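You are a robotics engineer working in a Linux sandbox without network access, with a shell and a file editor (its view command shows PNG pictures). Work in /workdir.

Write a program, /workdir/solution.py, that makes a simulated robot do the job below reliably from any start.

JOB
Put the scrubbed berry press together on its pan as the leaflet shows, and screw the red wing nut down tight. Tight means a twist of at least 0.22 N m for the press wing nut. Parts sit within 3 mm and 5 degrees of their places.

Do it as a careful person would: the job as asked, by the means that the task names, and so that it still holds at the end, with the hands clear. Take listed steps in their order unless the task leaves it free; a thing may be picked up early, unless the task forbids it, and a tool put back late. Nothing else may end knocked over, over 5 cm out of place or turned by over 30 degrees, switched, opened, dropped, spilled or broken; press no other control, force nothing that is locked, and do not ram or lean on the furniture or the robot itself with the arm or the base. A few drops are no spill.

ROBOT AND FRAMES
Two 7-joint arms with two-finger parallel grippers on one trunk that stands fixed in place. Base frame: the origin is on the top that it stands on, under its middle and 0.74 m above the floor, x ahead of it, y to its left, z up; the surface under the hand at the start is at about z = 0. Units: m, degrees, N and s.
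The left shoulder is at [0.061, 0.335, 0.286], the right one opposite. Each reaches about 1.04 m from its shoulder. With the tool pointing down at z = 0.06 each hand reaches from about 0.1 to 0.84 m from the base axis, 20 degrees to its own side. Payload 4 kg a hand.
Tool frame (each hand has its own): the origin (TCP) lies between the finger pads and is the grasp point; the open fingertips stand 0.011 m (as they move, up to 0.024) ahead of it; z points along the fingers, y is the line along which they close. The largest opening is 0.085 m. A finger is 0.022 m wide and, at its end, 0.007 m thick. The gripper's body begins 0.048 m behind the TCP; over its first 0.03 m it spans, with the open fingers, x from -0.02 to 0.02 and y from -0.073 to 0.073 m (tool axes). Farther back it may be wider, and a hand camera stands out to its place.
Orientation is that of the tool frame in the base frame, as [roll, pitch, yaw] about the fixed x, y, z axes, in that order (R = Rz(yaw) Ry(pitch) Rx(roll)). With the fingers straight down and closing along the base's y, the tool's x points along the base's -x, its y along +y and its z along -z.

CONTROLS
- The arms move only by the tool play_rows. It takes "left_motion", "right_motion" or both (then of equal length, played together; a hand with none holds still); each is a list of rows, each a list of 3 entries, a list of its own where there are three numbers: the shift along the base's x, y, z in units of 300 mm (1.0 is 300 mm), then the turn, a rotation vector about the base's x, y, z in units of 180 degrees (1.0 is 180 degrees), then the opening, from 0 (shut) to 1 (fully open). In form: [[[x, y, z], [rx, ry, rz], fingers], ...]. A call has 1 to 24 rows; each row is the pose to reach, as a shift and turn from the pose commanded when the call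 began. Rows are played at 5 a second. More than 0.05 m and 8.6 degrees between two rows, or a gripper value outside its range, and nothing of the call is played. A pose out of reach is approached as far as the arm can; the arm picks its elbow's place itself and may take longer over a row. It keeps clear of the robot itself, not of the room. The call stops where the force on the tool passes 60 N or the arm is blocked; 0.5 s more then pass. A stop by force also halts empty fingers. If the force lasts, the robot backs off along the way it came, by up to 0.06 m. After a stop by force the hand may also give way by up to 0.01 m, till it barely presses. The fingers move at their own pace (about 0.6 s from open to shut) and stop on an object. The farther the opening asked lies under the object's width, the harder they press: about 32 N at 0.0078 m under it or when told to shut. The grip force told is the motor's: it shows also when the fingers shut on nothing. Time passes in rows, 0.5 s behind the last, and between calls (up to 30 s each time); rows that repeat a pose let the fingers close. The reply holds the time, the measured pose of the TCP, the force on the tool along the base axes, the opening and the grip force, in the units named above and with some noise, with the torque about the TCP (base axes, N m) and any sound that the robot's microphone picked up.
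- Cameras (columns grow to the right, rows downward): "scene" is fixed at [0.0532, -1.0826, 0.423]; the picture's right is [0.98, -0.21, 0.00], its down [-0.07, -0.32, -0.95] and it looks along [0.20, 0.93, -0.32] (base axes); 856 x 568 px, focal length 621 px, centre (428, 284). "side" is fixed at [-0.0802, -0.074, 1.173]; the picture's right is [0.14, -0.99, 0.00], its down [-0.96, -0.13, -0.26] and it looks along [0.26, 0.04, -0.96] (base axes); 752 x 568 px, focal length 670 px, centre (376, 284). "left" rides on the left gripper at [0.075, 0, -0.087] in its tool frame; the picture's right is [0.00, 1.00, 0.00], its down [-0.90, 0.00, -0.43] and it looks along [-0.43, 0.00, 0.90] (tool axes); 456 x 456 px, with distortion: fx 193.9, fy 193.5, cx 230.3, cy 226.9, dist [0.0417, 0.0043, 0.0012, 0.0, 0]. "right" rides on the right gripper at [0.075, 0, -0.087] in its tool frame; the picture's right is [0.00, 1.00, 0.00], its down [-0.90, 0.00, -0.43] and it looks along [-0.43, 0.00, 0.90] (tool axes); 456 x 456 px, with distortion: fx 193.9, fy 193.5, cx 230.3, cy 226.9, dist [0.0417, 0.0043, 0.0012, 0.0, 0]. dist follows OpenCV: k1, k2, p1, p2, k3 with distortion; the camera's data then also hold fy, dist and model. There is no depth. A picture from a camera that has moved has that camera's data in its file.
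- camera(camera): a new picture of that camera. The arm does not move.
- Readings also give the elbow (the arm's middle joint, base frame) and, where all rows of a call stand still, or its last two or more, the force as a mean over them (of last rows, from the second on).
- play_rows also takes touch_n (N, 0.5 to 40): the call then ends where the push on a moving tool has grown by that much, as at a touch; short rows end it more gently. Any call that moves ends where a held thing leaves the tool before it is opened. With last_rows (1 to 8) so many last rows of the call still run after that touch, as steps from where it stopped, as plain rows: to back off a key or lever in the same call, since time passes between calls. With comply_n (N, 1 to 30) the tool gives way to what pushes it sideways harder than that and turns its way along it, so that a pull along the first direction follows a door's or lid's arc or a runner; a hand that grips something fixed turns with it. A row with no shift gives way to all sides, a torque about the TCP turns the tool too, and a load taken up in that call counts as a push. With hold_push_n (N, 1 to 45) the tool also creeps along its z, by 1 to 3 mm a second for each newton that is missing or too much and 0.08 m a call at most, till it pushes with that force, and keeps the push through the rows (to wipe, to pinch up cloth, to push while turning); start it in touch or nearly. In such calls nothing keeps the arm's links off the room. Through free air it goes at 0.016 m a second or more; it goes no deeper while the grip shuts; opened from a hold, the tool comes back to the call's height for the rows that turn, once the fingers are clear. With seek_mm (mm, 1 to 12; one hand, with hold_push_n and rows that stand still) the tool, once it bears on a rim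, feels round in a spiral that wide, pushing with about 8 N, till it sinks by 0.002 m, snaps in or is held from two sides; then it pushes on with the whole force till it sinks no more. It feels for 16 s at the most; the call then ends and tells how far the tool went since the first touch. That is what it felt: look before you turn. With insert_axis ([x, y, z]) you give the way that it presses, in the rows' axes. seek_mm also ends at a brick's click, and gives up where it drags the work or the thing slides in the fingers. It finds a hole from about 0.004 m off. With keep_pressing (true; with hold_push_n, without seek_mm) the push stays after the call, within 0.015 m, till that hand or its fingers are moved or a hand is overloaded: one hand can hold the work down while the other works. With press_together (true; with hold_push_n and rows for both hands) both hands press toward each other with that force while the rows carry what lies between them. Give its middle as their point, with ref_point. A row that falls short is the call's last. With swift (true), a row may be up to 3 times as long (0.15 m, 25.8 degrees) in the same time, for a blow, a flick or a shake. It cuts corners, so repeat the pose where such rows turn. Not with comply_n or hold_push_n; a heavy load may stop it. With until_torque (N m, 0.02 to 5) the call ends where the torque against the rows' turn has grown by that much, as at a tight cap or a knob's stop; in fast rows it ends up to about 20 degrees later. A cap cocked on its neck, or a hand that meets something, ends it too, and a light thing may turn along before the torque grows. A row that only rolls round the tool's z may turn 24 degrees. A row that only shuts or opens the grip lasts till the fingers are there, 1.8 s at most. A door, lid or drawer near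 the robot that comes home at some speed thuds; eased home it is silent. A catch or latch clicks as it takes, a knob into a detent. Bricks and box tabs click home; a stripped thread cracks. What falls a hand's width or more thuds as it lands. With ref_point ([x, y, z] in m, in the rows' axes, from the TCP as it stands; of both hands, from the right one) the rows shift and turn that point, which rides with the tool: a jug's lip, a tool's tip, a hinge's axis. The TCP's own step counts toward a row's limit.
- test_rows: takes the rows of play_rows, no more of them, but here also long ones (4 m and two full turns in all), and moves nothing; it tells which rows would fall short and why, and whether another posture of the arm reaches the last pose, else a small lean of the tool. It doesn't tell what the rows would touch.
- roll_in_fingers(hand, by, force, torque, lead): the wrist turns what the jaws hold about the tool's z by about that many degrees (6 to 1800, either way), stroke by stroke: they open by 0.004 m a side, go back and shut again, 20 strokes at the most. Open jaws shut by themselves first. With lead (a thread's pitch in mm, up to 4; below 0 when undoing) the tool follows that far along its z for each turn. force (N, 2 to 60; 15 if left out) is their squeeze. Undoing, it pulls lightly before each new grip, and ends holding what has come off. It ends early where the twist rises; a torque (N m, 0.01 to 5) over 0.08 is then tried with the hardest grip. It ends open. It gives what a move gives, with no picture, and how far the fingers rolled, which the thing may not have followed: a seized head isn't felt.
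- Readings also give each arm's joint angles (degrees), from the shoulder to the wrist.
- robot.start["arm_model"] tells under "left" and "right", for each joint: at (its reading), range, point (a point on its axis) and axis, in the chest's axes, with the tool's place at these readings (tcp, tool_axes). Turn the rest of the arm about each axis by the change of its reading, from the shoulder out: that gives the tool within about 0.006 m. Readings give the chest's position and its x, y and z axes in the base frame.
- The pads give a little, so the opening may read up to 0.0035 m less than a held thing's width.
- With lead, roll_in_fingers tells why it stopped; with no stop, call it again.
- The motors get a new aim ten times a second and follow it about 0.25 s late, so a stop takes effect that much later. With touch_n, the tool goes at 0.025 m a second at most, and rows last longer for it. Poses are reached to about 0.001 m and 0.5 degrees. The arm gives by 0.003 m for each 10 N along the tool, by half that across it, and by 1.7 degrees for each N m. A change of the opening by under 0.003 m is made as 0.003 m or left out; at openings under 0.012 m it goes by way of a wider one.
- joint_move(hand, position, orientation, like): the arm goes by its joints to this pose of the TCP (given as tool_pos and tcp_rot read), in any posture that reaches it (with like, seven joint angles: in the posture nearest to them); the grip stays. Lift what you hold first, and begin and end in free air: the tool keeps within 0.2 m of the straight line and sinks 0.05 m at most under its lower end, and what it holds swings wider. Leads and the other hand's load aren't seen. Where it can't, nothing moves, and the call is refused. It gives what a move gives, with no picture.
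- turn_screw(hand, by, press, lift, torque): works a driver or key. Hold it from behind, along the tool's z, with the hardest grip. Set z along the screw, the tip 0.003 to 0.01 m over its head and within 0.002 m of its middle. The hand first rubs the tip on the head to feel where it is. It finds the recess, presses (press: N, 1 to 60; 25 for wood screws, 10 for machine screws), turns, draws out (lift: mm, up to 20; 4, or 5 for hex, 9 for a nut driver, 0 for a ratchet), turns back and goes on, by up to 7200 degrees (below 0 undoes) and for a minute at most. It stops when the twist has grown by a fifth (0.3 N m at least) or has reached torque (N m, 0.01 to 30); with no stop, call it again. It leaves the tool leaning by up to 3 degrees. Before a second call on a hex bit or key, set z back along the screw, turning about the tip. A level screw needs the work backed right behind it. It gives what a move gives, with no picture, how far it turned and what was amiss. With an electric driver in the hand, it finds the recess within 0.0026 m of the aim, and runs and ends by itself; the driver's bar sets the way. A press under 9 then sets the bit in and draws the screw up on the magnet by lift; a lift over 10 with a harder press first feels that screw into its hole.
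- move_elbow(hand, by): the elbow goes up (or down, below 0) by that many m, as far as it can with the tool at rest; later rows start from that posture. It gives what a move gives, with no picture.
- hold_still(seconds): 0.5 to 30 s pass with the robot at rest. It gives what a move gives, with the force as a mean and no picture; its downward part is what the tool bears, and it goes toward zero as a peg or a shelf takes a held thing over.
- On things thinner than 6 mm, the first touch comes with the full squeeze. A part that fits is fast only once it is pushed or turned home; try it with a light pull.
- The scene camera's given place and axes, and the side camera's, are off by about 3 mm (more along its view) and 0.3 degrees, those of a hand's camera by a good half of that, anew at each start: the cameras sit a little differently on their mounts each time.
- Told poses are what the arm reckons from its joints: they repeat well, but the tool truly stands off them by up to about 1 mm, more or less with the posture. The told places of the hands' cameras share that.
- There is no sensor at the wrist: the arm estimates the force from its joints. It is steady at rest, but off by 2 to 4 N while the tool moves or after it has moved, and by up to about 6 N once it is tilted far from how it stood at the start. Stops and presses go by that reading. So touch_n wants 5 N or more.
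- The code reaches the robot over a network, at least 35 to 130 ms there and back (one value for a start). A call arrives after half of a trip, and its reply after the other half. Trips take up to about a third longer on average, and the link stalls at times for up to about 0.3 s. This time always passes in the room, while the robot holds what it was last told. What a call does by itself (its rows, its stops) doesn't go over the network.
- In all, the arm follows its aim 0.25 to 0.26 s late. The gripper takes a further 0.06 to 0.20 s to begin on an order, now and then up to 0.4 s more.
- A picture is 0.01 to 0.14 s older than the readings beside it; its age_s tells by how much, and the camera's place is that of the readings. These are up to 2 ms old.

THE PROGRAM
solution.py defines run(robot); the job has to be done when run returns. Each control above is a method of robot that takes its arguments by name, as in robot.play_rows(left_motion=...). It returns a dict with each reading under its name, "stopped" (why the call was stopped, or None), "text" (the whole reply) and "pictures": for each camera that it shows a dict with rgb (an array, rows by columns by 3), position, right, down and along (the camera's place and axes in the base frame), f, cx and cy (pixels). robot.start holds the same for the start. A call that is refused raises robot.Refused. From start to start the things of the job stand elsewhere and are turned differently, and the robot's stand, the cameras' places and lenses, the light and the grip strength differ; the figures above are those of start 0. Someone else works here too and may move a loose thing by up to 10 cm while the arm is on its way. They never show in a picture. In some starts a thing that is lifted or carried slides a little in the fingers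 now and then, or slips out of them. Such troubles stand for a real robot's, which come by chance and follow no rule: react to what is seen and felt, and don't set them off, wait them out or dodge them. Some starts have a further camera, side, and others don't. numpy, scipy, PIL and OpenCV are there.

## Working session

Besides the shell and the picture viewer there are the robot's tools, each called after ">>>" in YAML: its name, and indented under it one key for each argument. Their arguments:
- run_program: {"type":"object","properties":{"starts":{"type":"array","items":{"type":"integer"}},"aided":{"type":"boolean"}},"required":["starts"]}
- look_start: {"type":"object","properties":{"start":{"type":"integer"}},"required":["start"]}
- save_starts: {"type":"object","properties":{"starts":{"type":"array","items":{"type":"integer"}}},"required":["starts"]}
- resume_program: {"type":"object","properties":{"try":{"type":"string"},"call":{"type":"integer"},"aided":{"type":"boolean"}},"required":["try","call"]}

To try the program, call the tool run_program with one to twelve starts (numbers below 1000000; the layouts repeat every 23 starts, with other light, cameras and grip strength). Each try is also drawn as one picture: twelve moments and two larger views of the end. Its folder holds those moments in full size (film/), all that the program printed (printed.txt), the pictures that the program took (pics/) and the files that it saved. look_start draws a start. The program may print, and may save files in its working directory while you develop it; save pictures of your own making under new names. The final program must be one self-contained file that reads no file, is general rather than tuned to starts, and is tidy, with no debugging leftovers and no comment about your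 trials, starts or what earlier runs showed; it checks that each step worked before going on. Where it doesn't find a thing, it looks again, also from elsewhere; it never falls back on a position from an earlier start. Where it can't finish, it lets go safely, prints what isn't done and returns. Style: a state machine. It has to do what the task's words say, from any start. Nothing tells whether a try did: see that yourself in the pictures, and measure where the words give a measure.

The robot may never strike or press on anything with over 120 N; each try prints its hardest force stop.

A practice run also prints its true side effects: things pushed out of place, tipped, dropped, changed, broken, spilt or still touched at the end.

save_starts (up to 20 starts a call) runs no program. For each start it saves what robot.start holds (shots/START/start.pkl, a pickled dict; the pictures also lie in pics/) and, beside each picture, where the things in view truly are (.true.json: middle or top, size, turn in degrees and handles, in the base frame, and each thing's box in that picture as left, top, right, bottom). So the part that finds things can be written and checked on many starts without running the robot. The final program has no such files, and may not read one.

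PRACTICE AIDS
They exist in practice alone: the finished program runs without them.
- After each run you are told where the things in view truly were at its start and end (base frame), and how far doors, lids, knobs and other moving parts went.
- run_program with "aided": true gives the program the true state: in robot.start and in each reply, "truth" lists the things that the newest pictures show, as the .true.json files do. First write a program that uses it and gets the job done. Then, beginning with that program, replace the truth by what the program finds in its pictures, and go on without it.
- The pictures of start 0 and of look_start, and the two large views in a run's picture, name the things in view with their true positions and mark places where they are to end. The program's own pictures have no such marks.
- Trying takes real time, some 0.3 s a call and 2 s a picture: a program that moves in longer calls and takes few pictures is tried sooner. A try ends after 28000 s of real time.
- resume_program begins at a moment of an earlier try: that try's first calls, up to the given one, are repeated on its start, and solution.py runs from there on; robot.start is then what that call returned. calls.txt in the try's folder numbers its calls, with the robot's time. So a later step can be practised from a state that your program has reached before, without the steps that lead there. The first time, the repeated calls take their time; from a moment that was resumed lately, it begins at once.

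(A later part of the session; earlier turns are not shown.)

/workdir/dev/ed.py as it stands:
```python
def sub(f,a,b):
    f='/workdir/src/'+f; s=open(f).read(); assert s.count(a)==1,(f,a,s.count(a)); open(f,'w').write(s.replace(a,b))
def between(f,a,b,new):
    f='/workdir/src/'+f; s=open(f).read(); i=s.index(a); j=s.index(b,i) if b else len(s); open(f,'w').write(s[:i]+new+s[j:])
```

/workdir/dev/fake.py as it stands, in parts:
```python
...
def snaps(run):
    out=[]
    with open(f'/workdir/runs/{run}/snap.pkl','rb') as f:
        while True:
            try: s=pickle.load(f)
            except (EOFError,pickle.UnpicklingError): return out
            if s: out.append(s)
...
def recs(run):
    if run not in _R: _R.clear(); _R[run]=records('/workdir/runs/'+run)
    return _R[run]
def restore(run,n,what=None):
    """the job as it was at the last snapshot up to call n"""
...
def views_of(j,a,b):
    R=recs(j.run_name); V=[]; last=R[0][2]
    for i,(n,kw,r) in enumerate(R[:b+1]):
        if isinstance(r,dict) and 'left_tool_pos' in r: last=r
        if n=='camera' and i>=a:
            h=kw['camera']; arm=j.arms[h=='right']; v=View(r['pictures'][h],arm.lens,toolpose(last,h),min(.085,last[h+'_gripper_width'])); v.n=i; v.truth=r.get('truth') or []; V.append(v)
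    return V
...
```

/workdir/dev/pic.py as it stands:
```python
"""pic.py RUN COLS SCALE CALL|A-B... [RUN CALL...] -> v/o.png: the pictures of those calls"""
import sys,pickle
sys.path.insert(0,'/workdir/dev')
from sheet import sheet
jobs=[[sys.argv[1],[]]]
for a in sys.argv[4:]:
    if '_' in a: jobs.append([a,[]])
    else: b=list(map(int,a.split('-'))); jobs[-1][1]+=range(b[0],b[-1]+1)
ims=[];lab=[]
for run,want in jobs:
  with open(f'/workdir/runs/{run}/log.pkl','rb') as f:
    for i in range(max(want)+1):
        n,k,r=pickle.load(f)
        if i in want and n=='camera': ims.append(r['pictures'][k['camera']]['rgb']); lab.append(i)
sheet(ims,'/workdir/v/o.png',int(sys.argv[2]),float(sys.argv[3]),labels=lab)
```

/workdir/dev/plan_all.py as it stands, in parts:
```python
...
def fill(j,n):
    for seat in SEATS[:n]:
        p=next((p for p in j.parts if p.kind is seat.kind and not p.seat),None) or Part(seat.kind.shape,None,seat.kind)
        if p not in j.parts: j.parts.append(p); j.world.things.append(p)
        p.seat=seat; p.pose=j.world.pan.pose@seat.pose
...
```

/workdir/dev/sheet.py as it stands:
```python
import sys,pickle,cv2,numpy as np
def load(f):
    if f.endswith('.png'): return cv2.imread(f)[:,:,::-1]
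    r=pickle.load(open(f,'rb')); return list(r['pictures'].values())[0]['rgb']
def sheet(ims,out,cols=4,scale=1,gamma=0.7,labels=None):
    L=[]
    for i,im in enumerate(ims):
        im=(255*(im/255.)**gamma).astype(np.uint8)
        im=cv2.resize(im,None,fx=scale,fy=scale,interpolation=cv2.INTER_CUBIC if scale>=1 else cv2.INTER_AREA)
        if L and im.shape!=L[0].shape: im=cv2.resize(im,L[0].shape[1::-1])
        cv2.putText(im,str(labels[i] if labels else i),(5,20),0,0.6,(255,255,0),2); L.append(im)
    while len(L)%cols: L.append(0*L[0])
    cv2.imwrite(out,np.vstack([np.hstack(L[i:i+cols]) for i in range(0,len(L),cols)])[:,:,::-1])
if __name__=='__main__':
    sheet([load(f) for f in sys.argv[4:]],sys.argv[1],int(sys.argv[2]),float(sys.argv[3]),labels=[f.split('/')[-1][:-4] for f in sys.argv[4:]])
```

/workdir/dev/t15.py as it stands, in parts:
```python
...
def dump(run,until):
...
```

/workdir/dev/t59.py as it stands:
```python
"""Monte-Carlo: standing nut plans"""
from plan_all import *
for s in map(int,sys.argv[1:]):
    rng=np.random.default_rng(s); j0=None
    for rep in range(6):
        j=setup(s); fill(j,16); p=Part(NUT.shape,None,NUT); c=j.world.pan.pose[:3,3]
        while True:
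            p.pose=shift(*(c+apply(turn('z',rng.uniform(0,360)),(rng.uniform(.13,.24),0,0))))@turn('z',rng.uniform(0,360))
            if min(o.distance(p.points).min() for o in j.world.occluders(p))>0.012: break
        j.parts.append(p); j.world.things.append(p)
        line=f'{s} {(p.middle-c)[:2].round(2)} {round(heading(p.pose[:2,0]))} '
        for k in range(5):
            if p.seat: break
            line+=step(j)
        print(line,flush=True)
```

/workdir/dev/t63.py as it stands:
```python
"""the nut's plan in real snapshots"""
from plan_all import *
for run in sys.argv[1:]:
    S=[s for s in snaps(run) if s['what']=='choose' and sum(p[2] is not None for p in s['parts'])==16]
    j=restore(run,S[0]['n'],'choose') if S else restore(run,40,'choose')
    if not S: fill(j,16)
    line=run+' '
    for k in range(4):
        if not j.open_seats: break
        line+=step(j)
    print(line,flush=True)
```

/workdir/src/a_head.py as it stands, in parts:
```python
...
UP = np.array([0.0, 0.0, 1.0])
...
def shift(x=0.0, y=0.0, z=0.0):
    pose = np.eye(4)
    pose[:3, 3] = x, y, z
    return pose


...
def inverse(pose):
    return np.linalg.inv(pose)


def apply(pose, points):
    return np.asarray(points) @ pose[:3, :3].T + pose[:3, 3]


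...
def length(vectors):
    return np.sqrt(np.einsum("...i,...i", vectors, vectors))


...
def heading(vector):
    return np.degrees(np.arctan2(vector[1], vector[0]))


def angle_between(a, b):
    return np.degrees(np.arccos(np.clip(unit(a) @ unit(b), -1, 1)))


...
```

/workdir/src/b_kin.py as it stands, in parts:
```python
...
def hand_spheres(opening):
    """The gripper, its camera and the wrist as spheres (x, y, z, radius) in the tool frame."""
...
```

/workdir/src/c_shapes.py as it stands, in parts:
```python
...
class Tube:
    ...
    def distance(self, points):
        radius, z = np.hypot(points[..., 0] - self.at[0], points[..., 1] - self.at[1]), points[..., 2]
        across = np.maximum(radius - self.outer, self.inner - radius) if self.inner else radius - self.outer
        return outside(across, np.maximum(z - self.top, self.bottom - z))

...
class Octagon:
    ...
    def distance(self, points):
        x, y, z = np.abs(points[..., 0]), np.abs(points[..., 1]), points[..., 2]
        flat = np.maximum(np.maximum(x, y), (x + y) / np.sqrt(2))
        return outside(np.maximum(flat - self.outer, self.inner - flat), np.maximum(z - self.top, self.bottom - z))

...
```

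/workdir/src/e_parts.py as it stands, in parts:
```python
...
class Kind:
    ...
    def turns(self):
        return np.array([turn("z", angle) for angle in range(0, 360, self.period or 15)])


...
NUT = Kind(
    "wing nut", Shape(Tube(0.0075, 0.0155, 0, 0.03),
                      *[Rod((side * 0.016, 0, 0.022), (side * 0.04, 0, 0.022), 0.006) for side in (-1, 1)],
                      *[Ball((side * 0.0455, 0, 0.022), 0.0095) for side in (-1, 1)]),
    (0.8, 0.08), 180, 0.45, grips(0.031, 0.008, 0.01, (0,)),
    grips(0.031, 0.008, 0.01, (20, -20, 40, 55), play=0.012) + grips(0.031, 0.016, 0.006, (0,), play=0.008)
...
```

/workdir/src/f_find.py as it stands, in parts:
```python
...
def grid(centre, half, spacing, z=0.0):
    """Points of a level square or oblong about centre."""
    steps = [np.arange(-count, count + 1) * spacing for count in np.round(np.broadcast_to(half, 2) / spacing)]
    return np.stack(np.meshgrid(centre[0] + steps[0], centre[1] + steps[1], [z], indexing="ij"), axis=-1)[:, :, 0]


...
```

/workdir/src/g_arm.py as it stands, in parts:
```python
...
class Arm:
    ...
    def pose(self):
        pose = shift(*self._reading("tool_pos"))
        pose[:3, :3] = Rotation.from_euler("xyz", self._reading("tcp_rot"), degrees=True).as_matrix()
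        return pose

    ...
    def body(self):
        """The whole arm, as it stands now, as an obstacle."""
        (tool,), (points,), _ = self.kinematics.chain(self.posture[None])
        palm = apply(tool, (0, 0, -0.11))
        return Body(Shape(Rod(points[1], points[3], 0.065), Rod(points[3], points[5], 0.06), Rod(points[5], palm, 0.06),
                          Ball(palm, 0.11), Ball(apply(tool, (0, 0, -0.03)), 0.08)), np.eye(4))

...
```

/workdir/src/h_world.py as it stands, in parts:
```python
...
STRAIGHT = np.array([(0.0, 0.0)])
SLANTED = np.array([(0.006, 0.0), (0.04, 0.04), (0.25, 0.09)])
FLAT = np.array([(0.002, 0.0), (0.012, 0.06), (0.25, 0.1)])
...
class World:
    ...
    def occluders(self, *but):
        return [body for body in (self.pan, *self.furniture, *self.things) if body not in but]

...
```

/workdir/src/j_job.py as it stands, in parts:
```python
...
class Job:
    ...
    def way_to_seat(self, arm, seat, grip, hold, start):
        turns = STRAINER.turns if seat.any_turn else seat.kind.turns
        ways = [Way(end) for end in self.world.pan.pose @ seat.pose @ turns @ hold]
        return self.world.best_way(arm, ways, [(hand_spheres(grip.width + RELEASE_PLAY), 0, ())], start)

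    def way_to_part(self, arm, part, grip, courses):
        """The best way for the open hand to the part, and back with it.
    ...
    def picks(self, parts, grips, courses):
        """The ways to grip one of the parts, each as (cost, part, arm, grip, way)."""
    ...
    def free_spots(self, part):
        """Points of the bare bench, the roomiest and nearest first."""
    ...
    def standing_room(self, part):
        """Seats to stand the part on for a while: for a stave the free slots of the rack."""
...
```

View /workdir/runs/027_start37/pics/000_scene.png

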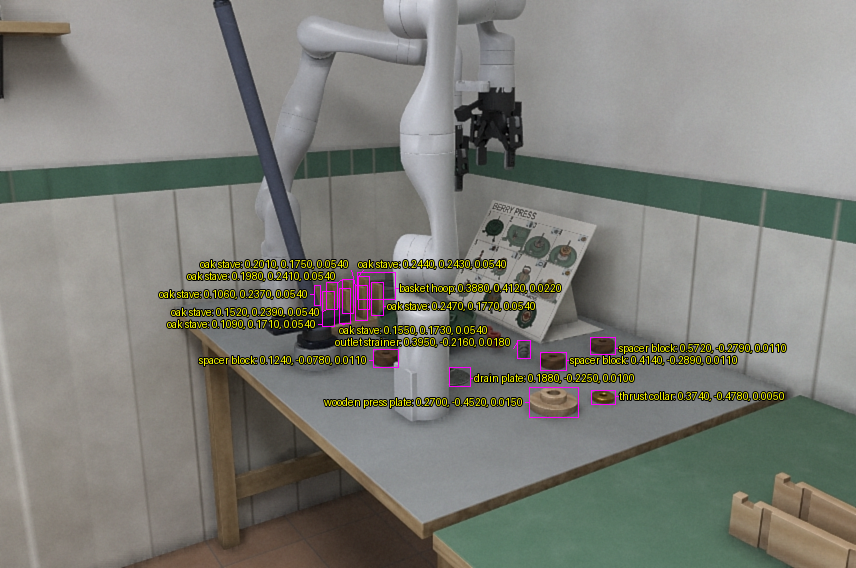

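```bash
cd /workdir/dev && cat > t64.py <<'E'
"""why no nut grip"""
from plan_all import *
run=sys.argv[1]
S=[s for s in snaps(run) if s['what']=='choose' and sum(p[2] is not None for p in s['parts'])==16]
j=restore(run,S[0]['n'],'choose') if S else restore(run,40,'choose')
if not S: fill(j,16)
w=j.world; p=[p for p in j.parts if p.kind is NUT][0]
print(p.pose[:3,3],heading(p.pose[:2,0]),w.pan.pose[:3,3],heading(w.pan.pose[:2,0]), 'dist',length(p.pose[:2,3]-w.pan.pose[:2,3]), heading(p.pose[:2,3]-w.pan.pose[:2,3]))
print('leaflet',w.furniture[-1].pose[:3,3],heading(w.furniture[-1].pose[:2,0]),'rack',j.rack.pose[:3,3])
for i,g in enumerate(NUT.grips+NUT.spare_grips):
  for T in p.pose@NUT.turns@g.pose:
    line=f'{i} az {heading(T[:2,0]):.0f} tilt {angle_between(T[:3,2],-UP):.0f}: '
    for rise in (0,.012,.04,.085,.15):
        sp=hand_spheres(g.width+g.play if rise<.059 else .085); c=apply(shift(z=rise)@T,sp[:,:3])
        d={n:(b.distance(c)-sp[:,3]) for n,b in [('pan',w.pan),('leaf',w.furniture[-1]),('rack',j.rack),('nut',p)]+[(q.kind.name,q) for q in j.parts if q is not p]}
        n=min(d,key=lambda n:d[n].min()-(0.012 if n=='leaf' else 0)); line+=f' {rise}:{n} {1e3*d[n].min():.1f}@{d[n].argmin()}'
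    print(line,[bool(j.way_to_part(a,p,g,(STRAIGHT,SLANTED,FLAT))) for a in j.arms])
E
python3 t64.py 026_start37; python3 t64.py 023_start14
```

```text
[ 0.3843 -0.1229  0.    ] 67.20753070109777 [ 0.2645 -0.0252  0.    ] -179.92960562698417 dist 0.15455892698248563 -39.20380865400554
leaflet [0.4933 0.0352 0.    ] -2.8225500268995645 rack [0.1764 0.2068 0.    ]
0 az 67 tilt 0:  0:pan -10.1@39 0.012:pan -8.5@39 0.04:pan 0.4@29 0.085:hoop 15.5@41 0.15:hoop 44.2@29 [False, False]
0 az -113 tilt 0:  0:pan -10.1@42 0.012:pan -8.5@42 0.04:pan 0.4@28 0.085:hoop 15.5@40 0.15:hoop 44.2@28 [False, False]
1 az 67 tilt 20:  0:pan -9.5@41 0.012:pan -6.6@41 0.04:pan 4.7@29 0.085:hoop 22.2@41 0.15:hoop 47.7@21 [False, False]
1 az -113 tilt 20:  0:pan -8.3@42 0.012:pan -6.6@42 0.04:pan 3.2@32 0.085:hoop 9.2@40 0.15:hoop 43.2@28 [False, False]
2 az 67 tilt 20:  0:pan -8.3@39 0.012:pan -6.6@39 0.04:pan 3.2@33 0.085:hoop 9.2@41 0.15:hoop 43.2@29 [False, False]
2 az -113 tilt 20:  0:pan -9.5@40 0.012:pan -6.6@40 0.04:pan 4.7@28 0.085:hoop 22.2@40 0.15:hoop 47.7@20 [False, False]
3 az 67 tilt 40:  0:pan -3.3@41 0.012:pan -3.3@41 0.04:pan 5.4@29 0.085:hoop 28.3@41 0.15:hoop 48.9@27 [False, False]
3 az -113 tilt 40:  0:pan -9.7@40 0.012:pan -4.6@42 0.04:pan 1.8@32 0.085:hoop 2.3@44 0.15:hoop 40.5@28 [False, False]
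4 az 67 tilt 55:  0:pan 1.2@41 0.012:pan 1.2@41 0.04:pan 5.9@29 0.085:pan 31.7@19 0.15:hoop 47.7@27 [False, False]
4 az -113 tilt 55:  0:pan -12.5@42 0.012:pan -11.9@40 0.04:pan -2.3@60 0.085:hoop 1.5@40 0.15:hoop 35.0@40 [False, False]
5 az 67 tilt 0:  0:pan -10.1@41 0.012:pan -2.4@41 0.04:pan 6.1@29 0.085:hoop 16.6@41 0.15:hoop 48.4@21 [False, False]
5 az -113 tilt 0:  0:pan -10.1@40 0.012:pan -2.4@40 0.04:pan 6.1@28 0.085:hoop 16.6@40 0.15:hoop 48.4@20 [False, False]
6 az 67 tilt 0:  0:pan -9.3@41 0.012:pan -4.1@41 0.04:pan 9.9@29 0.085:hoop 7.3@41 0.15:hoop 40.4@21 [True, False]
6 az -113 tilt 0:  0:pan 2.0@44 0.012:nut 4.3@19 0.04:pan 25.0@28 0.085:hoop 26.4@40 0.15:hoop 56.3@28 [True, False]
7 az -113 tilt 0:  0:pan -9.3@40 0.012:pan -4.1@40 0.04:pan 9.9@28 0.085:hoop 7.3@40 0.15:hoop 40.4@20 [True, False]
7 az 67 tilt 0:  0:pan 2.0@45 0.012:nut 4.3@21 0.04:pan 25.0@29 0.085:hoop 26.4@41 0.15:hoop 56.3@29 [True, False]
8 az 67 tilt 90:  0:pan -45.0@5 0.012:pan -50.3@5 0.04:strainer -45.0@5 0.085:press plate -25.0@17 0.15:hoop -30.6@4 [False, False]
8 az -113 tilt 90:  0:leaf -25.5@3 0.012:leaf -19.0@9 0.04:leaf -26.5@3 0.085:leaf -29.3@3 0.15:leaf -19.8@4 [False, False]
9 az -113 tilt 90:  0:pan -45.0@5 0.012:pan -50.3@5 0.04:strainer -45.0@5 0.085:strainer -21.0@5 0.15:hoop -30.6@4 [False, False]
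9 az 67 tilt 90:  0:leaf -25.5@3 0.012:leaf -21.0@18 0.04:leaf -26.5@3 0.085:leaf -29.3@3 0.15:leaf -22.3@2 [False, False]
10 az 87 tilt 90:  0:pan -38.3@3 0.012:pan -38.3@3 0.04:pan -42.0@4 0.085:pan -18.6@17 0.15:hoop -21.6@17 [False, False]
10 az -93 tilt 90:  0:leaf -42.0@6 0.012:leaf -36.7@6 0.04:leaf -36.7@6 0.085:leaf -40.3@3 0.15:leaf -41.5@4 [False, False]
11 az -133 tilt 90:  0:pan -33.8@6 0.012:pan -31.6@6 0.04:pan -45.0@5 0.085:pan -41.2@3 0.15:pan -41.2@3 [False, False]
11 az 47 tilt 90:  0:leaf -6.0@0 0.012:leaf 0.6@18 0.04:leaf 3.6@0 0.085:leaf -18.9@0 0.15:leaf 1.2@2 [False, False]
12 az 47 tilt 90:  0:pan -33.8@6 0.012:pan -31.6@6 0.04:pan -45.0@5 0.085:pan -41.2@3 0.15:pan -41.2@3 [False, False]
12 az -133 tilt 90:  0:leaf -13.0@13 0.012:leaf -10.1@14 0.04:leaf -13.1@13 0.085:leaf -4.5@15 0.15:leaf 25.6@15 [False, False]
13 az -93 tilt 90:  0:pan -38.3@3 0.012:pan -38.3@3 0.04:pan -42.0@4 0.085:pan -12.3@4 0.15:hoop -14.6@3 [False, False]
13 az 87 tilt 90:  0:leaf -42.0@6 0.012:leaf -36.7@6 0.04:leaf -36.7@6 0.085:leaf -40.3@3 0.15:leaf -41.5@4 [False, False]
[ 0.4946 -0.3871  0.    ] 47.040904455950276 [ 0.265  -0.0255  0.    ] 179.96102323492127 dist 0.42836736277387866 -57.58673543198637
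leaflet [0.4946 0.0334 0.    ] -3.2025490935823586 rack [0.1765 0.2067 0.    ]
0 az 47 tilt 0:  0:nut 9.5@23 0.012:nut 9.5@23 0.04:nut 24.2@23 0.085:nut 81.5@23 0.15:leaf 142.7@0 [False, True]
0 az -133 tilt 0:  0:nut 9.5@23 0.012:nut 9.5@23 0.04:nut 24.2@23 0.085:nut 81.5@23 0.15:nut 144.1@23 [False, True]
1 az 47 tilt 20:  0:nut 5.5@24 0.012:nut 5.5@24 0.04:nut 22.4@20 0.085:nut 82.2@19 0.15:nut 144.6@19 [False, True]
1 az -133 tilt 20:  0:nut 5.5@24 0.012:nut 5.5@24 0.04:nut 22.4@19 0.085:nut 82.2@19 0.15:leaf 142.2@16 [False, True]
2 az 47 tilt 20:  0:nut 5.5@23 0.012:nut 5.5@23 0.04:nut 22.4@22 0.085:leaf 93.8@17 0.15:leaf 105.9@0 [False, True]
2 az -133 tilt 20:  0:nut 5.5@23 0.012:nut 5.5@23 0.04:nut 22.4@21 0.085:nut 82.2@21 0.15:nut 144.6@21 [False, True]
3 az 47 tilt 40:  0:nut 5.6@20 0.012:nut 5.6@20 0.04:nut 22.5@19 0.085:nut 80.6@19 0.15:nut 142.9@19 [False, True]
3 az -133 tilt 40:  0:nut 5.6@19 0.012:nut 5.6@19 0.04:leaf 26.0@6 0.085:leaf 39.8@6 0.15:leaf 84.9@6 [False, True]
4 az 47 tilt 55:  0:nut 5.5@19 0.012:nut 5.5@19 0.04:nut 22.2@19 0.085:nut 78.2@19 0.15:nut 140.4@19 [False, True]
4 az -133 tilt 55:  0:leaf 14.1@6 0.012:leaf 9.6@6 0.04:leaf 0.1@6 0.085:leaf -9.5@6 0.15:leaf 23.2@6 [False, True]
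5 az 47 tilt 0:  0:nut 3.5@23 0.012:nut 4.0@23 0.04:nut 27.8@23 0.085:nut 89.0@23 0.15:leaf 144.5@0 [False, True]
5 az -133 tilt 0:  0:nut 3.5@23 0.012:nut 4.0@23 0.04:nut 27.8@23 0.085:nut 89.0@23 0.15:nut 151.9@23 [False, True]
6 az 47 tilt 0:  0:nut 3.8@19 0.012:nut 4.3@19 0.04:nut 26.3@19 0.085:nut 90.3@19 0.15:leaf 119.7@0 [False, True]
6 az -133 tilt 0:  0:nut 3.8@22 0.012:nut 4.3@19 0.04:nut 26.3@19 0.085:nut 90.3@19 0.15:nut 152.7@19 [False, True]
7 az -133 tilt 0:  0:nut 3.8@20 0.012:nut 4.3@22 0.04:nut 26.3@22 0.085:nut 90.3@21 0.15:leaf 157.1@14 [False, True]
7 az 47 tilt 0:  0:nut 3.8@19 0.012:nut 4.3@22 0.04:nut 26.3@22 0.085:nut 90.3@22 0.15:nut 152.7@21 [False, True]
8 az 47 tilt 90:  0:nut 9.5@20 0.012:nut -2.5@19 0.04:nut -6.3@23 0.085:pan 9.6@6 0.15:hoop 50.6@6 [False, False]
8 az -133 tilt 90:  0:nut 9.5@20 0.012:nut -2.5@19 0.04:nut -6.3@23 0.085:nut 19.8@29 0.15:nut 76.8@41 [False, False]
9 az -133 tilt 90:  0:nut 9.5@20 0.012:nut -2.5@20 0.04:nut -6.3@24 0.085:pan 9.6@6 0.15:hoop 50.6@6 [False, False]
9 az 47 tilt 90:  0:nut 9.5@20 0.012:nut -2.5@20 0.04:nut -6.3@24 0.085:nut 19.8@28 0.15:nut 76.8@40 [False, False]
10 az 67 tilt 90:  0:nut 9.5@20 0.012:nut -2.5@19 0.04:nut -3.6@19 0.085:nut 21.3@27 0.15:nut 78.2@39 [False, False]
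10 az -113 tilt 90:  0:nut 9.5@20 0.012:nut -2.5@19 0.04:nut -3.6@19 0.085:nut 21.3@27 0.15:nut 78.2@39 [False, False]
11 az -153 tilt 90:  0:pan -9.9@6 0.012:pan -17.1@6 0.04:pan -22.2@6 0.085:pan -10.8@6 0.15:hoop 27.1@6 [False, False]
11 az 27 tilt 90:  0:nut 9.5@20 0.012:nut -2.5@20 0.04:nut -3.6@20 0.085:nut 21.3@28 0.15:nut 78.2@40 [False, False]
12 az 27 tilt 90:  0:pan -9.9@6 0.012:pan -17.1@6 0.04:pan -22.2@6 0.085:pan -10.8@6 0.15:hoop 27.1@6 [False, False]
12 az -153 tilt 90:  0:nut 9.5@21 0.012:nut -2.5@21 0.04:nut -3.6@21 0.085:nut 21.3@29 0.15:nut 78.2@41 [False, False]
13 az -113 tilt 90:  0:nut 9.5@22 0.012:nut -2.5@22 0.04:nut -3.6@22 0.085:nut 21.3@30 0.15:nut 78.2@42 [False, False]
13 az 67 tilt 90:  0:nut 9.5@22 0.012:nut -2.5@22 0.04:nut -3.6@22 0.085:nut 21.3@30 0.15:nut 78.2@42 [False, False]
```

```bash
cd /workdir/dev && cat > t65.py <<'E'
from plan_all import *
run=sys.argv[1]
S=[s for s in snaps(run) if s['what']=='choose' and sum(p[2] is not None for p in s['parts'])==16]
j=restore(run,S[0]['n'],'choose') if S else restore(run,40,'choose')
if not S: fill(j,16)
w=j.world; p=[p for p in j.parts if p.kind is NUT][0]
print(np.round(j.free_spots(p),3), [(q.kind.name,q.pose[:2,3].round(2)) for q in j.parts if not q.seat], j.setbacks)
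P=j.picks([p],NUT.spare_grips+NUT.grips,(STRAIGHT,SLANTED,FLAT))
for c,part,arm,g,way in P:
    print(c,arm.hand,NUT.spare_grips.index(g),[bool(j.way_to_seat(arm,s,g,g.pose,way.top)) for s in j.standing_room(p)])
E
python3 t65.py 026_start37
```

```text
[[ 0.34  -0.305  0.   ]
 [ 0.46  -0.345  0.   ]
 [ 0.26  -0.385  0.   ]
 [ 0.38  -0.425  0.   ]] [('wing nut', array([ 0.38, -0.12]))] 0
2.120331362834318 left 5 [False, False, False, False]
2.4144419221078812 left 6 [False, False, False, False]
```

```bash
cd /workdir/dev && python3 - <<'E'
from ed import *
between('j_job.py','    def free_spots(self, part):','    def standing_room','''    def free_spots(self, part):
        """The roomiest and nearest points of the bare bench, some on either side of the pan."""
        centre, spots = self.world.pan.pose[:3, 3], []
        points = grid((0.38, centre[1]), (0.2, 0.44), 0.04).reshape(-1, 3)
        room = np.min([body.distance(points + 0.03 * UP) for body in self.world.occluders(part)], 0) - part.shape.radius
        merits = np.minimum(room, 0.1) - 0.05 * length(points - part.middle) - 0.05 * length(points - centre)
        for best in np.argsort(-merits):
            if room[best] > 0.02 and all(length(points[best] - spot) > 0.1 for spot in spots):
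                spots.append(points[best])
        sides = [spot[1] > centre[1] for spot in spots]
        return [spot for rank, spot in enumerate(spots) if rank < 4 or sides[:rank].count(sides[rank]) < 2]

''')
E
(time python3 t63.py 026_start37 023_start14) 2>&1 | tail -6; (python3 t59.py 14 8 3 > /tmp/a.txt & python3 t59.py 0 19 12 > /tmp/b.txt; wait; cat /tmp/a.txt /tmp/b.txt)
```

```text
026_start37 win:1.1l6[ASIDE] win:0.5l0 
023_start14 win:1.0r1[ASIDE] win:0.8r0 

real	0m4.145s
user	0m4.040s
sys	0m0.237s
14 [ 0.08 -0.15] -107 win:0.8l0 
14 [ 0.13 -0.15] -163 win:0.8l0 
14 [ 0.02 -0.21] 168 win:0.8l0 
14 [-0.19 -0.09] 23 win:0.8l0 
14 [-0.13 -0.17] 144 win:1.0l0 
14 [-0.16 -0.01] -126 [no grip on the wing nut] 
8 [ 0.05 -0.22] 141 win:1.0r0 
8 [-0.16  0.07] 39 win:1.2r5[ASIDE] win:0.5r0 
8 [-0.16  0.02] 93 [no grip on the wing nut] 
8 [0.06 0.14] -67 win:2.2l1s[ASIDE] win:1.0l0s 
8 [-0.14  0.07] -147 win:1.8l1[ASIDE] win:0.8l0 
8 [-0.16 -0.12] -32 win:0.7l0 
3 [0.13 0.08] -72 win:1.3r6[ASIDE] win:0.5r0 
3 [-0.15  0.02] -96 [no grip on the wing nut] 
3 [0.13 0.11] -174 win:0.7l0 
3 [-0.18  0.08] -94 [no grip on the wing nut] 
3 [ 0.16 -0.04] -127 win:1.6l3[ASIDE] win:1.1l1f[ASIDE] win:0.6l0 
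3 [ 0.15 -0.12] 170 win:0.7r0 
0 [-0.16 -0.13] -164 win:1.5l1s[ASIDE] win:0.6l0 
0 [ 0.08 -0.1 ] -97 win:1.6r4f[ASIDE] win:0.7r0 
0 [0.1 0.2] -165 win:0.7r0 
0 [0.14 0.14] -127 win:0.7l0 
0 [-0.07 -0.16] 49 win:1.3l0 
0 [-0.23  0.02] -24 win:0.8l0 
19 [ 0.04 -0.19] 112 win:0.7l0 
19 [ 0.2  -0.12] 157 win:2.4l7s[ASIDE] win:0.5l0 
19 [-0.17  0.11] -103 win:1.5r3s[ASIDE] win:0.8r0 
19 [-0.13 -0.12] 159 win:1.1r0 
19 [-0.14 -0.18] 17 win:0.8l0 
19 [ 0.03 -0.19] 166 win:0.7r0 
12 [ 0.08 -0.1 ] -165 [no grip on the wing nut] 
12 [-0.17  0.05] -26 win:1.1r0 
12 [ 0.22 -0.08] -43 win:1.5r5s[ASIDE] win:0.5r0 
12 [ 0.12 -0.13] 79 win:0.9r0 
12 [ 0.05 -0.2 ] -80 win:1.0r0 
12 [-0.14 -0.1 ] 117 win:1.6l1[ASIDE] win:1.0l0s 
```

```bash
cd /workdir; awk '/CHOOSE hoop/{f=1} f{print} /CHOOSE collar/{if(f) exit}' runs/026_start37/printed.txt | cut -c1-260; python3 dev/pic.py 026_start37 3 1.1 505-530
```

```text
@499 CHOOSE hoop 14 left grip 0 course 0.0 tilt 0 to tilt 0 cost 1.0 [389.0, 411.5] cpu 162
   #500 894.0s(1361) joint r 0 {'like': [16, 1, -24, 66, 6, 77, -34]} [0.4441, -0.0476, 0.586] [-162.0, -33.3, 0.2] F [-1.7, 0.8, 0.1] T [-0.36, -0.23, 0.02] w 0.0399 0.1 q [14, 1, -26, 66, 6, 77, -34]   
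   #501 896.9s(1363) joint r 0 {'like': [0, -30, 0, 55, 0, 55, -34]} [0.2874, -0.3284, 0.9892] [-72.6, -54.8, -104.2] F [-0.2, 5.4, 1.3] T [-0.29, 0.15, -0.33] w 0.0399 0.1 q [0, -30, 0, 55, 0, 55, -34]   
   #502 901.2s(1366) joint l 0 {'like': [17, -4, 36, 74, -10, 68, -11]} [0.5321, 0.4449, 0.5838] [155.8, -36.7, 39.6] F [0.1, -3.3, -2.3] T [0.39, -0.41, 0.39] w 0.0399 0.0 q [12, -4, 31, 74, -11, 68, -11]   
   #503 905.6s(1370) joint l 0 {'like': [33, 22, 72, 93, -21, 81, -83]} [0.4412, 0.4464, 0.3096] [-179.8, 0.0, 123.8] F [0.4, -0.6, -0.7] T [0.04, -0.04, -0.04] w 0.0399 0.0 q [32, 22, 70, 93, -20, 80, -84]   
   #504 907.4s(1371) play_ l 6  [0.4407, 0.4468, 0.1346] [179.9, -0.2, 123.8] F [0.8, 0.1, -1.2] T [-0.09, 0.05, -0.06] w 0.0852 0.0 q [23, 34, 58, 112, -36, 54, -70]   
   #505 camera {'camera': 'left'} 
@505 sight hoop True [0.83, 378.0] [0.6, 0.9] err [1.6, 0.4, 0.0] tilt 0
   #506 910.2s(1374) play_ l 10 {'touch_n': 7.0} [0.4418, 0.4479, 0.0926] [179.9, -0.2, 123.7] F [1.5, -1.1, -0.5] T [-0.04, 0.14, -0.01] w 0.024 0.1 q [19, 38, 54, 114, -42, 49, -66]   
   #507 camera {'camera': 'left'} 
@507 sight hoop True [0.85, 384.0] [0.1, 0.1] err [1.8, 0.5, 0.0] tilt 0
   #508 913.4s(1377) play_ l 11 {'touch_n': 7.0} [0.4416, 0.4479, 0.0483] [179.9, -0.2, 123.7] F [0.9, -1.4, -2.9] T [-0.06, 0.01, -0.02] w 0.024 0.0 q [15, 43, 48, 116, -48, 43, -61]   
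   #509 camera {'camera': 'left'} 
@509 sight hoop True [0.8, 350.0] [0.1, 0.0] err [1.8, 0.5, 0.0] tilt 0
   #510 915.5s(1380) play_ l 3  [0.4418, 0.4478, 0.0477] [179.9, -0.2, 123.8] F [1.1, -1.4, -3.0] T [-0.13, 0.04, 0.02] w 0.0041 19.7 q [15, 43, 48, 116, -48, 43, -61]   
   #511 917.1s(1382) play_ l 5  [0.4423, 0.4477, 0.0886] [179.9, 0.1, 123.7] F [0.0, -0.4, -3.2] T [0.19, -0.1, 0.21] w 0.0036 19.6 q [18, 39, 52, 114, -42, 48, -65]   
   #512 919.0s(1385) play_ l 6  [0.4412, 0.4478, 0.3103] [179.9, 0.1, 123.7] F [-0.7, -0.6, -4.1] T [0.09, -0.22, -0.05] w 0.0036 20.1 q [32, 21, 69, 93, -20, 80, -84]   
   #513 921.4s(1387) joint l 0 {'like': [48, 21, 34, 86, -10, 80, -74]} [0.4543, 0.162, 0.2941] [-176.7, -1.1, 61.4] F [-1.0, 0.3, -2.9] T [-0.07, -0.27, 0.01] w 0.0036 19.5 q [47, 21, 33, 86, -10, 80, -74]   
   #514 923.7s(1390) joint l 0 {'like': [64, 22, 0, 79, 0, 79, -64]} [0.265, -0.0884, 0.3097] [179.8, 0.0, 0.0] F [1.0, -1.6, -1.5] T [-0.02, 0.04, -0.03] w 0.0041 19.3 q [63, 22, 0, 79, 0, 79, -64]   
   #515 924.8s(1392) play_ l 3  [0.265, -0.0882, 0.2378] [179.9, 0.0, 0.1] F [-0.6, -0.4, -3.4] T [-0.15, -0.13, -0.07] w 0.0041 19.7 q [63, 25, -1, 88, 0, 67, -64]   
   #516 camera {'camera': 'left'} 
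@516 inhand 24.5 err [0.4, -0.8, -5.5] tilt 5
      pan [-0.2, -0.1, 0.2]
   #517 926.4s(1394) play_ l 4  [0.266, -0.0886, 0.2403] [-179.9, -0.3, 0.1] F [-0.8, -0.2, -3.5] T [-0.12, -0.18, 0.08] w 0.0041 19.9 q [63, 25, -1, 88, 1, 68, -64]   
   #518 927.7s(1396) play_ l 4  [0.2661, -0.089, 0.2407] [-179.8, -0.3, 0.1] F [-1.8, -0.7, -4.0] T [-0.16, -0.21, -0.07] w 0.0041 19.7 q [63, 25, -1, 87, 1, 68, -64]   
   #519 929.1s(1398) play_ l 4  [0.2655, -0.0889, 0.2399] [179.9, -0.3, 0.1] F [-1.6, -0.7, -3.7] T [-0.08, -0.24, -0.09] w 0.0041 19.1 q [63, 24, -1, 88, 1, 68, -64]   
   #520 camera {'camera': 'left'} 
@520 inhand 1.0 err [0.2, -1.1, -6.4] tilt 5
      pan [-0.1, -0.3, 0.1]
   #521 930.6s(1400) play_ l 4  [0.2654, -0.0896, 0.2315] [179.8, 0.0, 0.4] F [-0.5, -0.6, -3.6] T [-0.09, 0.02, -0.15] w 0.0041 19.6 q [63, 25, -1, 89, 0, 66, -64]   
   #522 932.0s(1401) play_ l 4  [0.2664, -0.0887, 0.2309] [-179.9, -0.3, 0.4] F [-0.5, -1.5, -3.2] T [0.21, -0.09, 0.03] w 0.0041 19.8 q [63, 25, -1, 88, 1, 66, -65]   
   #523 933.4s(1403) play_ l 4  [0.266, -0.0895, 0.232] [179.9, -0.3, -0.1] F [-1.0, -1.7, -4.0] T [0.06, -0.21, -0.08] w 0.0041 19.9 q [63, 25, -1, 88, 1, 66, -64]   
   #524 935.9s(1406) play_ l 10 {'touch_n': 7.0} [0.2655, -0.0896, 0.217] [-179.9, -0.3, -0.1] F [0.1, -1.8, -3.7] T [0.09, -0.03, -0.06] w 0.0041 19.8 q [63, 26, -1, 90, 1, 64, -64]   
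   #525 937.1s(1408) play_ l 3 {'touch_n': 7.0} [0.2655, -0.0893, 0.2018] [-179.7, -0.3, -0.1] F [-0.8, -0.9, -2.1] T [0.11, -0.24, -0.17] w 0.0041 19.9 q [63, 27, -1, 91, 1, 62, -64]   
@525 release hoop off [-0.4, -0.2, -4.5]
   #526 938.4s(1409) play_ l 3  [0.2655, -0.0893, 0.2022] [179.9, 0.0, -0.1] F [-1.3, -1.2, -2.5] T [0.07, -0.4, -0.18] w 0.0121 0.0 q [63, 27, -1, 92, 0, 61, -64]   
   #527 940.0s(1411) play_ l 5  [0.2655, -0.089, 0.2428] [179.8, -0.1, -0.1] F [-2.0, -0.6, -2.7] T [-0.09, -0.3, 0.04] w 0.0121 0.0 q [63, 24, -1, 87, 0, 68, -64]   
   #528 941.0s(1411) play_ l 2  [0.2657, -0.0893, 0.2725] [179.8, -0.1, -0.1] F [-1.0, -1.2, -1.4] T [0.02, -0.17, 0.03] w 0.034 0.0 q [63, 23, -1, 84, 0, 73, -64]   
   #529 camera {'camera': 'left'} 
@529 sight hoop True [0.55, 340.0] [0.0, 1.5] err [0.4, -0.5, -7.9] tilt 8
   #530 942.0s(1413) play_ l 1  [0.2657, -0.0889, 0.3108] [179.7, -0.1, -0.1] F [-1.4, -1.7, -1.6] T [0.17, -0.36, 0.09] w 0.034 0.0 q [63, 22, -1, 78, 0, 79, -64]   
@530 CHOOSE collar 15 left grip 1 course 0.006 tilt 0 to tilt 0 cost 1.0 [374.1, -477.7] cpu 166
```

View /workdir/v/o.png

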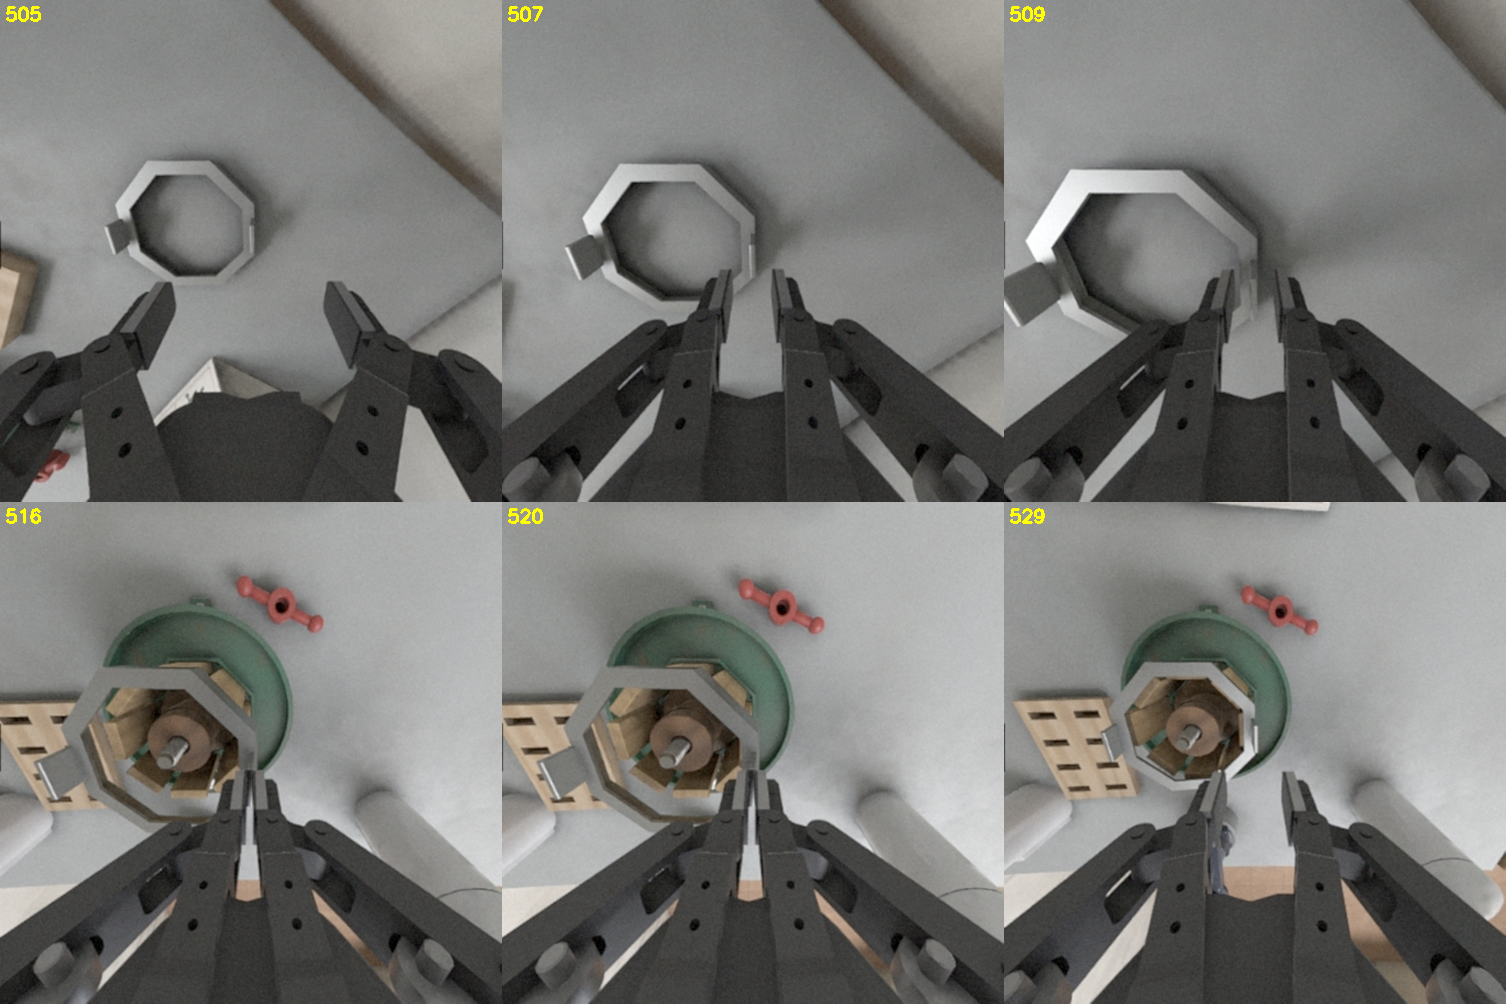

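```bash
cd /workdir/dev && cat > t66.py <<'E'
from fake import *
for run in sys.argv[1:]:
    R=recs(run); S=snaps(run)
    c=[s for s in S if s['what']=='carry' and s['parts'][s['task']['part']][0]=='hoop']
    if not c: continue
    n0=c[-1]['n']; pan=c[-1]['pan']; k=0
    for i in range(n0,n0+40):
        n,kw,r=R[i]
        if n=='camera' and r.get('truth'):
            T=r['truth']; out=[]
            for t in T:
                if t['name']=='oak stave':
                    p=apply(inverse(pan),t['centre']); out.append((round(heading(p)/45)%8,round(1e3*length(p[:2]),1),t['tilt']))
            h=[(np.round(1e3*apply(inverse(pan),t['centre']),1).tolist(),t['tilt']) for t in T if t['name']=='basket hoop']
            k+=1
            if k in(1,3) or len(sys.argv)==2: print(run,i,h,' '.join(f'{a}:{b}/{c}' for a,b,c in sorted(out)))
E
python3 t66.py 026_start37; python3 t66.py 026_start3{8,9} 026_start4{0,1,2,3,4,5,7,8}; ls ../v/*.pkl | head -50
```

```text
026_start37 516 [([0.5, 0.8, 193.0], 5)] 0:55.5/0 1:56.1/0 2:55.8/0 3:56.8/0 4:56.5/0 5:56.3/0 6:56.2/0 7:55.7/0
026_start37 520 [([-0.5, 1.8, 195.0], 5)] 0:55.5/0 1:56.1/0 2:55.8/0 3:56.8/0 4:56.5/0 5:56.3/0 6:56.2/0 7:55.7/0
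026_start37 529 [([-0.5, -1.2, 163.0], 8)] 0:55.5/0 1:54.7/1 2:53.8/2 3:55.4/1 4:56.5/0 5:56.3/0 6:60.2/5 7:55.7/0
026_start37 533 [([-0.5, -1.2, 163.0], 8)] 0:55.5/0 1:54.7/1 2:53.8/2 3:55.4/1 4:56.5/0 5:56.3/0 6:60.2/5 7:55.7/0
026_start37 535 [([-0.5, -1.2, 163.0], 8)] 0:55.5/0 1:54.7/1 2:53.8/2 3:55.4/1 4:56.5/0 5:56.3/0 6:60.2/5 7:55.7/0
026_start37 537 [([-0.5, -1.2, 163.0], 8)] 0:55.5/0 1:54.7/1 2:53.8/2 3:55.4/1 4:56.5/0 5:56.3/0 6:60.2/5 7:55.7/0
026_start37 543 [([-0.5, -1.2, 163.0], 8)] 0:55.5/0 1:54.7/1 2:53.8/2 3:55.4/1 4:56.5/0 5:56.3/0 6:60.2/5 7:55.7/0
026_start37 547 [([-0.5, -1.2, 163.0], 8)] 0:55.5/0 1:54.7/1 2:53.8/2 3:55.4/1 4:56.5/0 5:56.3/0 6:60.2/5 7:55.7/0
026_start38 478 [([-1.7, -0.4, 212.0], 0)] 0:56.3/0 1:55.7/0 2:55.6/0 3:56.1/0 4:55.8/0 5:56.0/0 6:55.4/0 7:57.0/0
026_start38 492 [([-1.7, -0.4, 155.0], 0)] 0:55.3/1 1:55.0/0 2:55.6/0 3:56.1/0 4:55.8/0 5:56.0/0 6:55.4/0 7:57.0/0
026_start39 460 [([0.1, -0.3, 212.0], 0)] 0:55.1/0 1:55.7/0 2:55.7/0 3:56.3/0 4:56.9/0 5:56.7/0 6:56.3/0 7:54.7/0
026_start39 474 [([-0.9, -0.3, 155.0], 0)] 0:55.1/0 1:55.7/0 2:55.7/0 3:56.3/0 4:56.9/0 5:56.7/0 6:56.3/0 7:54.7/0
026_start40 440 [([-0.4, -0.1, 212.0], 0)] 0:55.6/0 1:55.5/0 2:55.9/0 3:56.8/0 4:56.4/0 5:56.2/0 6:55.1/0 7:55.7/0
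026_start40 451 [([-0.4, -0.1, 155.0], 0)] 0:55.6/0 1:55.5/0 2:55.9/0 3:56.8/0 4:56.4/0 5:56.2/0 6:56.1/0 7:55.7/0
026_start41 472 [([0.7, -0.2, 212.0], 1)] 0:55.7/0 1:55.5/0 2:55.8/0 3:56.7/0 4:56.3/0 5:56.2/0 6:56.2/0 7:55.8/0
026_start41 481 [([0.7, 0.8, 155.0], 0)] 0:55.7/0 1:55.5/0 2:55.8/0 3:56.7/0 4:56.3/0 5:56.2/0 6:56.2/0 7:55.8/0
026_start42 502 [([0.5, -0.1, 211.0], 0)] 0:55.5/0 1:55.4/0 2:55.9/0 3:56.1/0 4:56.5/0 5:56.3/0 6:56.1/0 7:54.9/0
026_start42 514 [([0.5, 0.9, 155.0], 0)] 0:55.5/0 1:55.4/0 2:55.9/0 3:56.1/0 4:56.5/0 5:56.3/0 6:56.1/0 7:54.9/0
026_start43 433 [([-0.3, -0.2, 212.0], 0)] 0:55.7/0 1:55.5/0 2:55.8/0 3:55.9/0 4:56.3/0 5:56.2/0 6:56.2/0 7:55.8/0
026_start43 446 [([-0.3, 0.8, 155.0], 0)] 0:55.7/0 1:55.5/0 2:55.8/0 3:55.9/0 4:56.3/0 5:56.2/0 6:56.2/0 7:55.8/0
026_start44 439 [([-0.5, 0.1, 211.0], 1)] 0:55.5/0 1:56.3/0 2:56.1/0 3:56.3/0 4:56.5/0 5:56.2/0 6:55.9/0 7:55.5/0
026_start44 451 [([-0.5, 0.1, 155.0], 0)] 0:55.5/0 1:56.3/0 2:56.1/0 3:56.3/0 4:56.5/0 5:56.2/0 6:55.9/1 7:55.5/0
026_start45 434 [([0.5, -0.7, 211.0], 1)] 0:55.5/0 1:55.7/0 2:56.3/0 3:56.4/0 4:56.5/0 5:56.0/0 6:55.7/0 7:54.6/0
026_start45 446 [([-1.5, 0.3, 155.0], 0)] 0:55.5/0 1:55.7/0 2:56.3/0 3:56.4/0 4:56.5/0 5:56.0/0 6:55.7/0 7:54.6/0
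026_start47 456 [([-0.1, -0.2, 212.0], 0)] 0:55.9/0 1:55.7/0 2:55.8/0 3:55.8/0 4:56.1/0 5:56.8/0 6:56.2/0 7:56.0/0
026_start47 467 [([-0.1, -0.2, 155.0], 0)] 0:55.9/0 1:55.7/0 2:55.8/0 3:55.8/0 4:56.1/0 5:56.8/0 6:56.2/0 7:56.0/0
026_start48 459 [([-1.0, -0.3, 212.0], 1)] 0:56.0/0 1:56.4/0 2:55.7/0 3:55.7/0 4:56.0/0 5:56.1/0 6:56.3/0 7:56.0/0
026_start48 470 [([-1.0, -0.3, 155.0], 0)] 0:56.0/0 1:56.4/0 2:55.7/0 3:55.7/0 4:56.0/0 5:56.1/0 6:56.3/0 7:56.0/0
../v/cases_013_start1.pkl
../v/cases_013_start3.pkl
../v/end_016_start14.pkl
../v/end_016_start8.pkl
../v/hoop_016_start1.pkl
../v/hoop_016_start14.pkl
../v/jm.pkl
../v/margins_017_start10.pkl
../v/margins_017_start11.pkl
../v/margins_017_start15.pkl
../v/margins_017_start16.pkl
../v/margins_017_start17.pkl
../v/margins_017_start3.pkl
../v/margins_017_start4.pkl
../v/margins_017_start9.pkl
../v/margins_018_start10.pkl
../v/margins_018_start11.pkl
../v/margins_018_start15.pkl
../v/margins_018_start16.pkl
../v/margins_018_start17.pkl
../v/margins_018_start18.pkl
../v/margins_018_start19.pkl
../v/margins_018_start3.pkl
../v/margins_018_start4.pkl
../v/margins_018_start9.pkl
../v/margins_019_start19.pkl
../v/margins_019_start20.pkl
../v/margins_019_start21.pkl
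../v/margins_019_start22.pkl
../v/margins_019_start23.pkl
../v/margins_019_start24.pkl
../v/margins_019_start25.pkl
../v/margins_019_start28.pkl
../v/margins_019_start30.pkl
../v/margins_019_start31.pkl
../v/margins_019_start35.pkl
../v/margins_019_start36.pkl
../v/margins_020_start0.pkl
../v/margins_020_start11.pkl
../v/margins_020_start14.pkl
../v/margins_020_start17.pkl
../v/nogrip.pkl
../v/search_016_start0.pkl
../v/search_016_start13.pkl
../v/survey_016_start0.pkl
../v/survey_016_start1.pkl
../v/survey_016_start12.pkl
../v/survey_016_start13.pkl
../v/survey_016_start14.pkl
../v/survey_016_start2.pkl
```

```bash
cd /workdir/dev && cat > t67.py <<'E'
"""hoop in hand and on the staves: collects cases"""
from fake import *
out=[]
for run in sorted(os.listdir('../runs')):
    if not os.path.exists(f'../runs/{run}/log.pkl') or not os.path.exists(f'../runs/{run}/snap.pkl'): continue
    try: S=snaps(run)
    except Exception as e: print(run,e); continue
    c=[s for s in S if s['what']=='carry' and s['parts'][s['task']['part']][0]=='hoop' and s['task']['seat'][2,3]>.1]
    if not c: continue
    try: j=restore(run,c[-1]['n'],'carry')
    except Exception as e: print(run,e); continue
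    n1=next((s['n'] for s in S if s['n']>c[-1]['n'] and s['what'] in('choose','search')),None)
    if not n1: continue
    V=views_of(j,c[-1]['n'],n1); R=recs(run)
    out.append(dict(run=run,snap=c[-1],views=[(v.n,R[v.n][2]['pictures'][R[v.n][1]['camera']],v.lens.mount,v.lens.cast,v.tool,[r for _,_,r in R[:v.n] if isinstance(r,dict) and 'left_tool_pos' in r][-1][R[v.n][1]['camera']+'_gripper_width'],[t for t in v.truth if t['name']=='basket hoop']) for v in V]))
    print(run,[v.n for v in V],flush=True)
pickle.dump(out,open('../v/hoops.pkl','wb'))
E
python3 t67.py
```

```text
023_start0 [525, 528, 537]
023_start14 [525, 527, 535]
023_start19 [524, 526, 534]
023_start30 [499, 503, 511]
023_start35 [505, 508, 515]
023_start6 [484, 488, 496]
023_start8 [556, 560, 569]
026_start37 [516, 520, 529]
026_start38 [478, 482, 492]
026_start39 [460, 464, 474]
026_start40 [440, 442, 451]
026_start41 [472, 474, 481]
026_start42 [502, 506, 514]
026_start43 [433, 436, 446]
026_start44 [439, 442, 451]
026_start45 [434, 436, 446]
026_start47 [456, 459, 467]
026_start48 [459, 462, 470]
```

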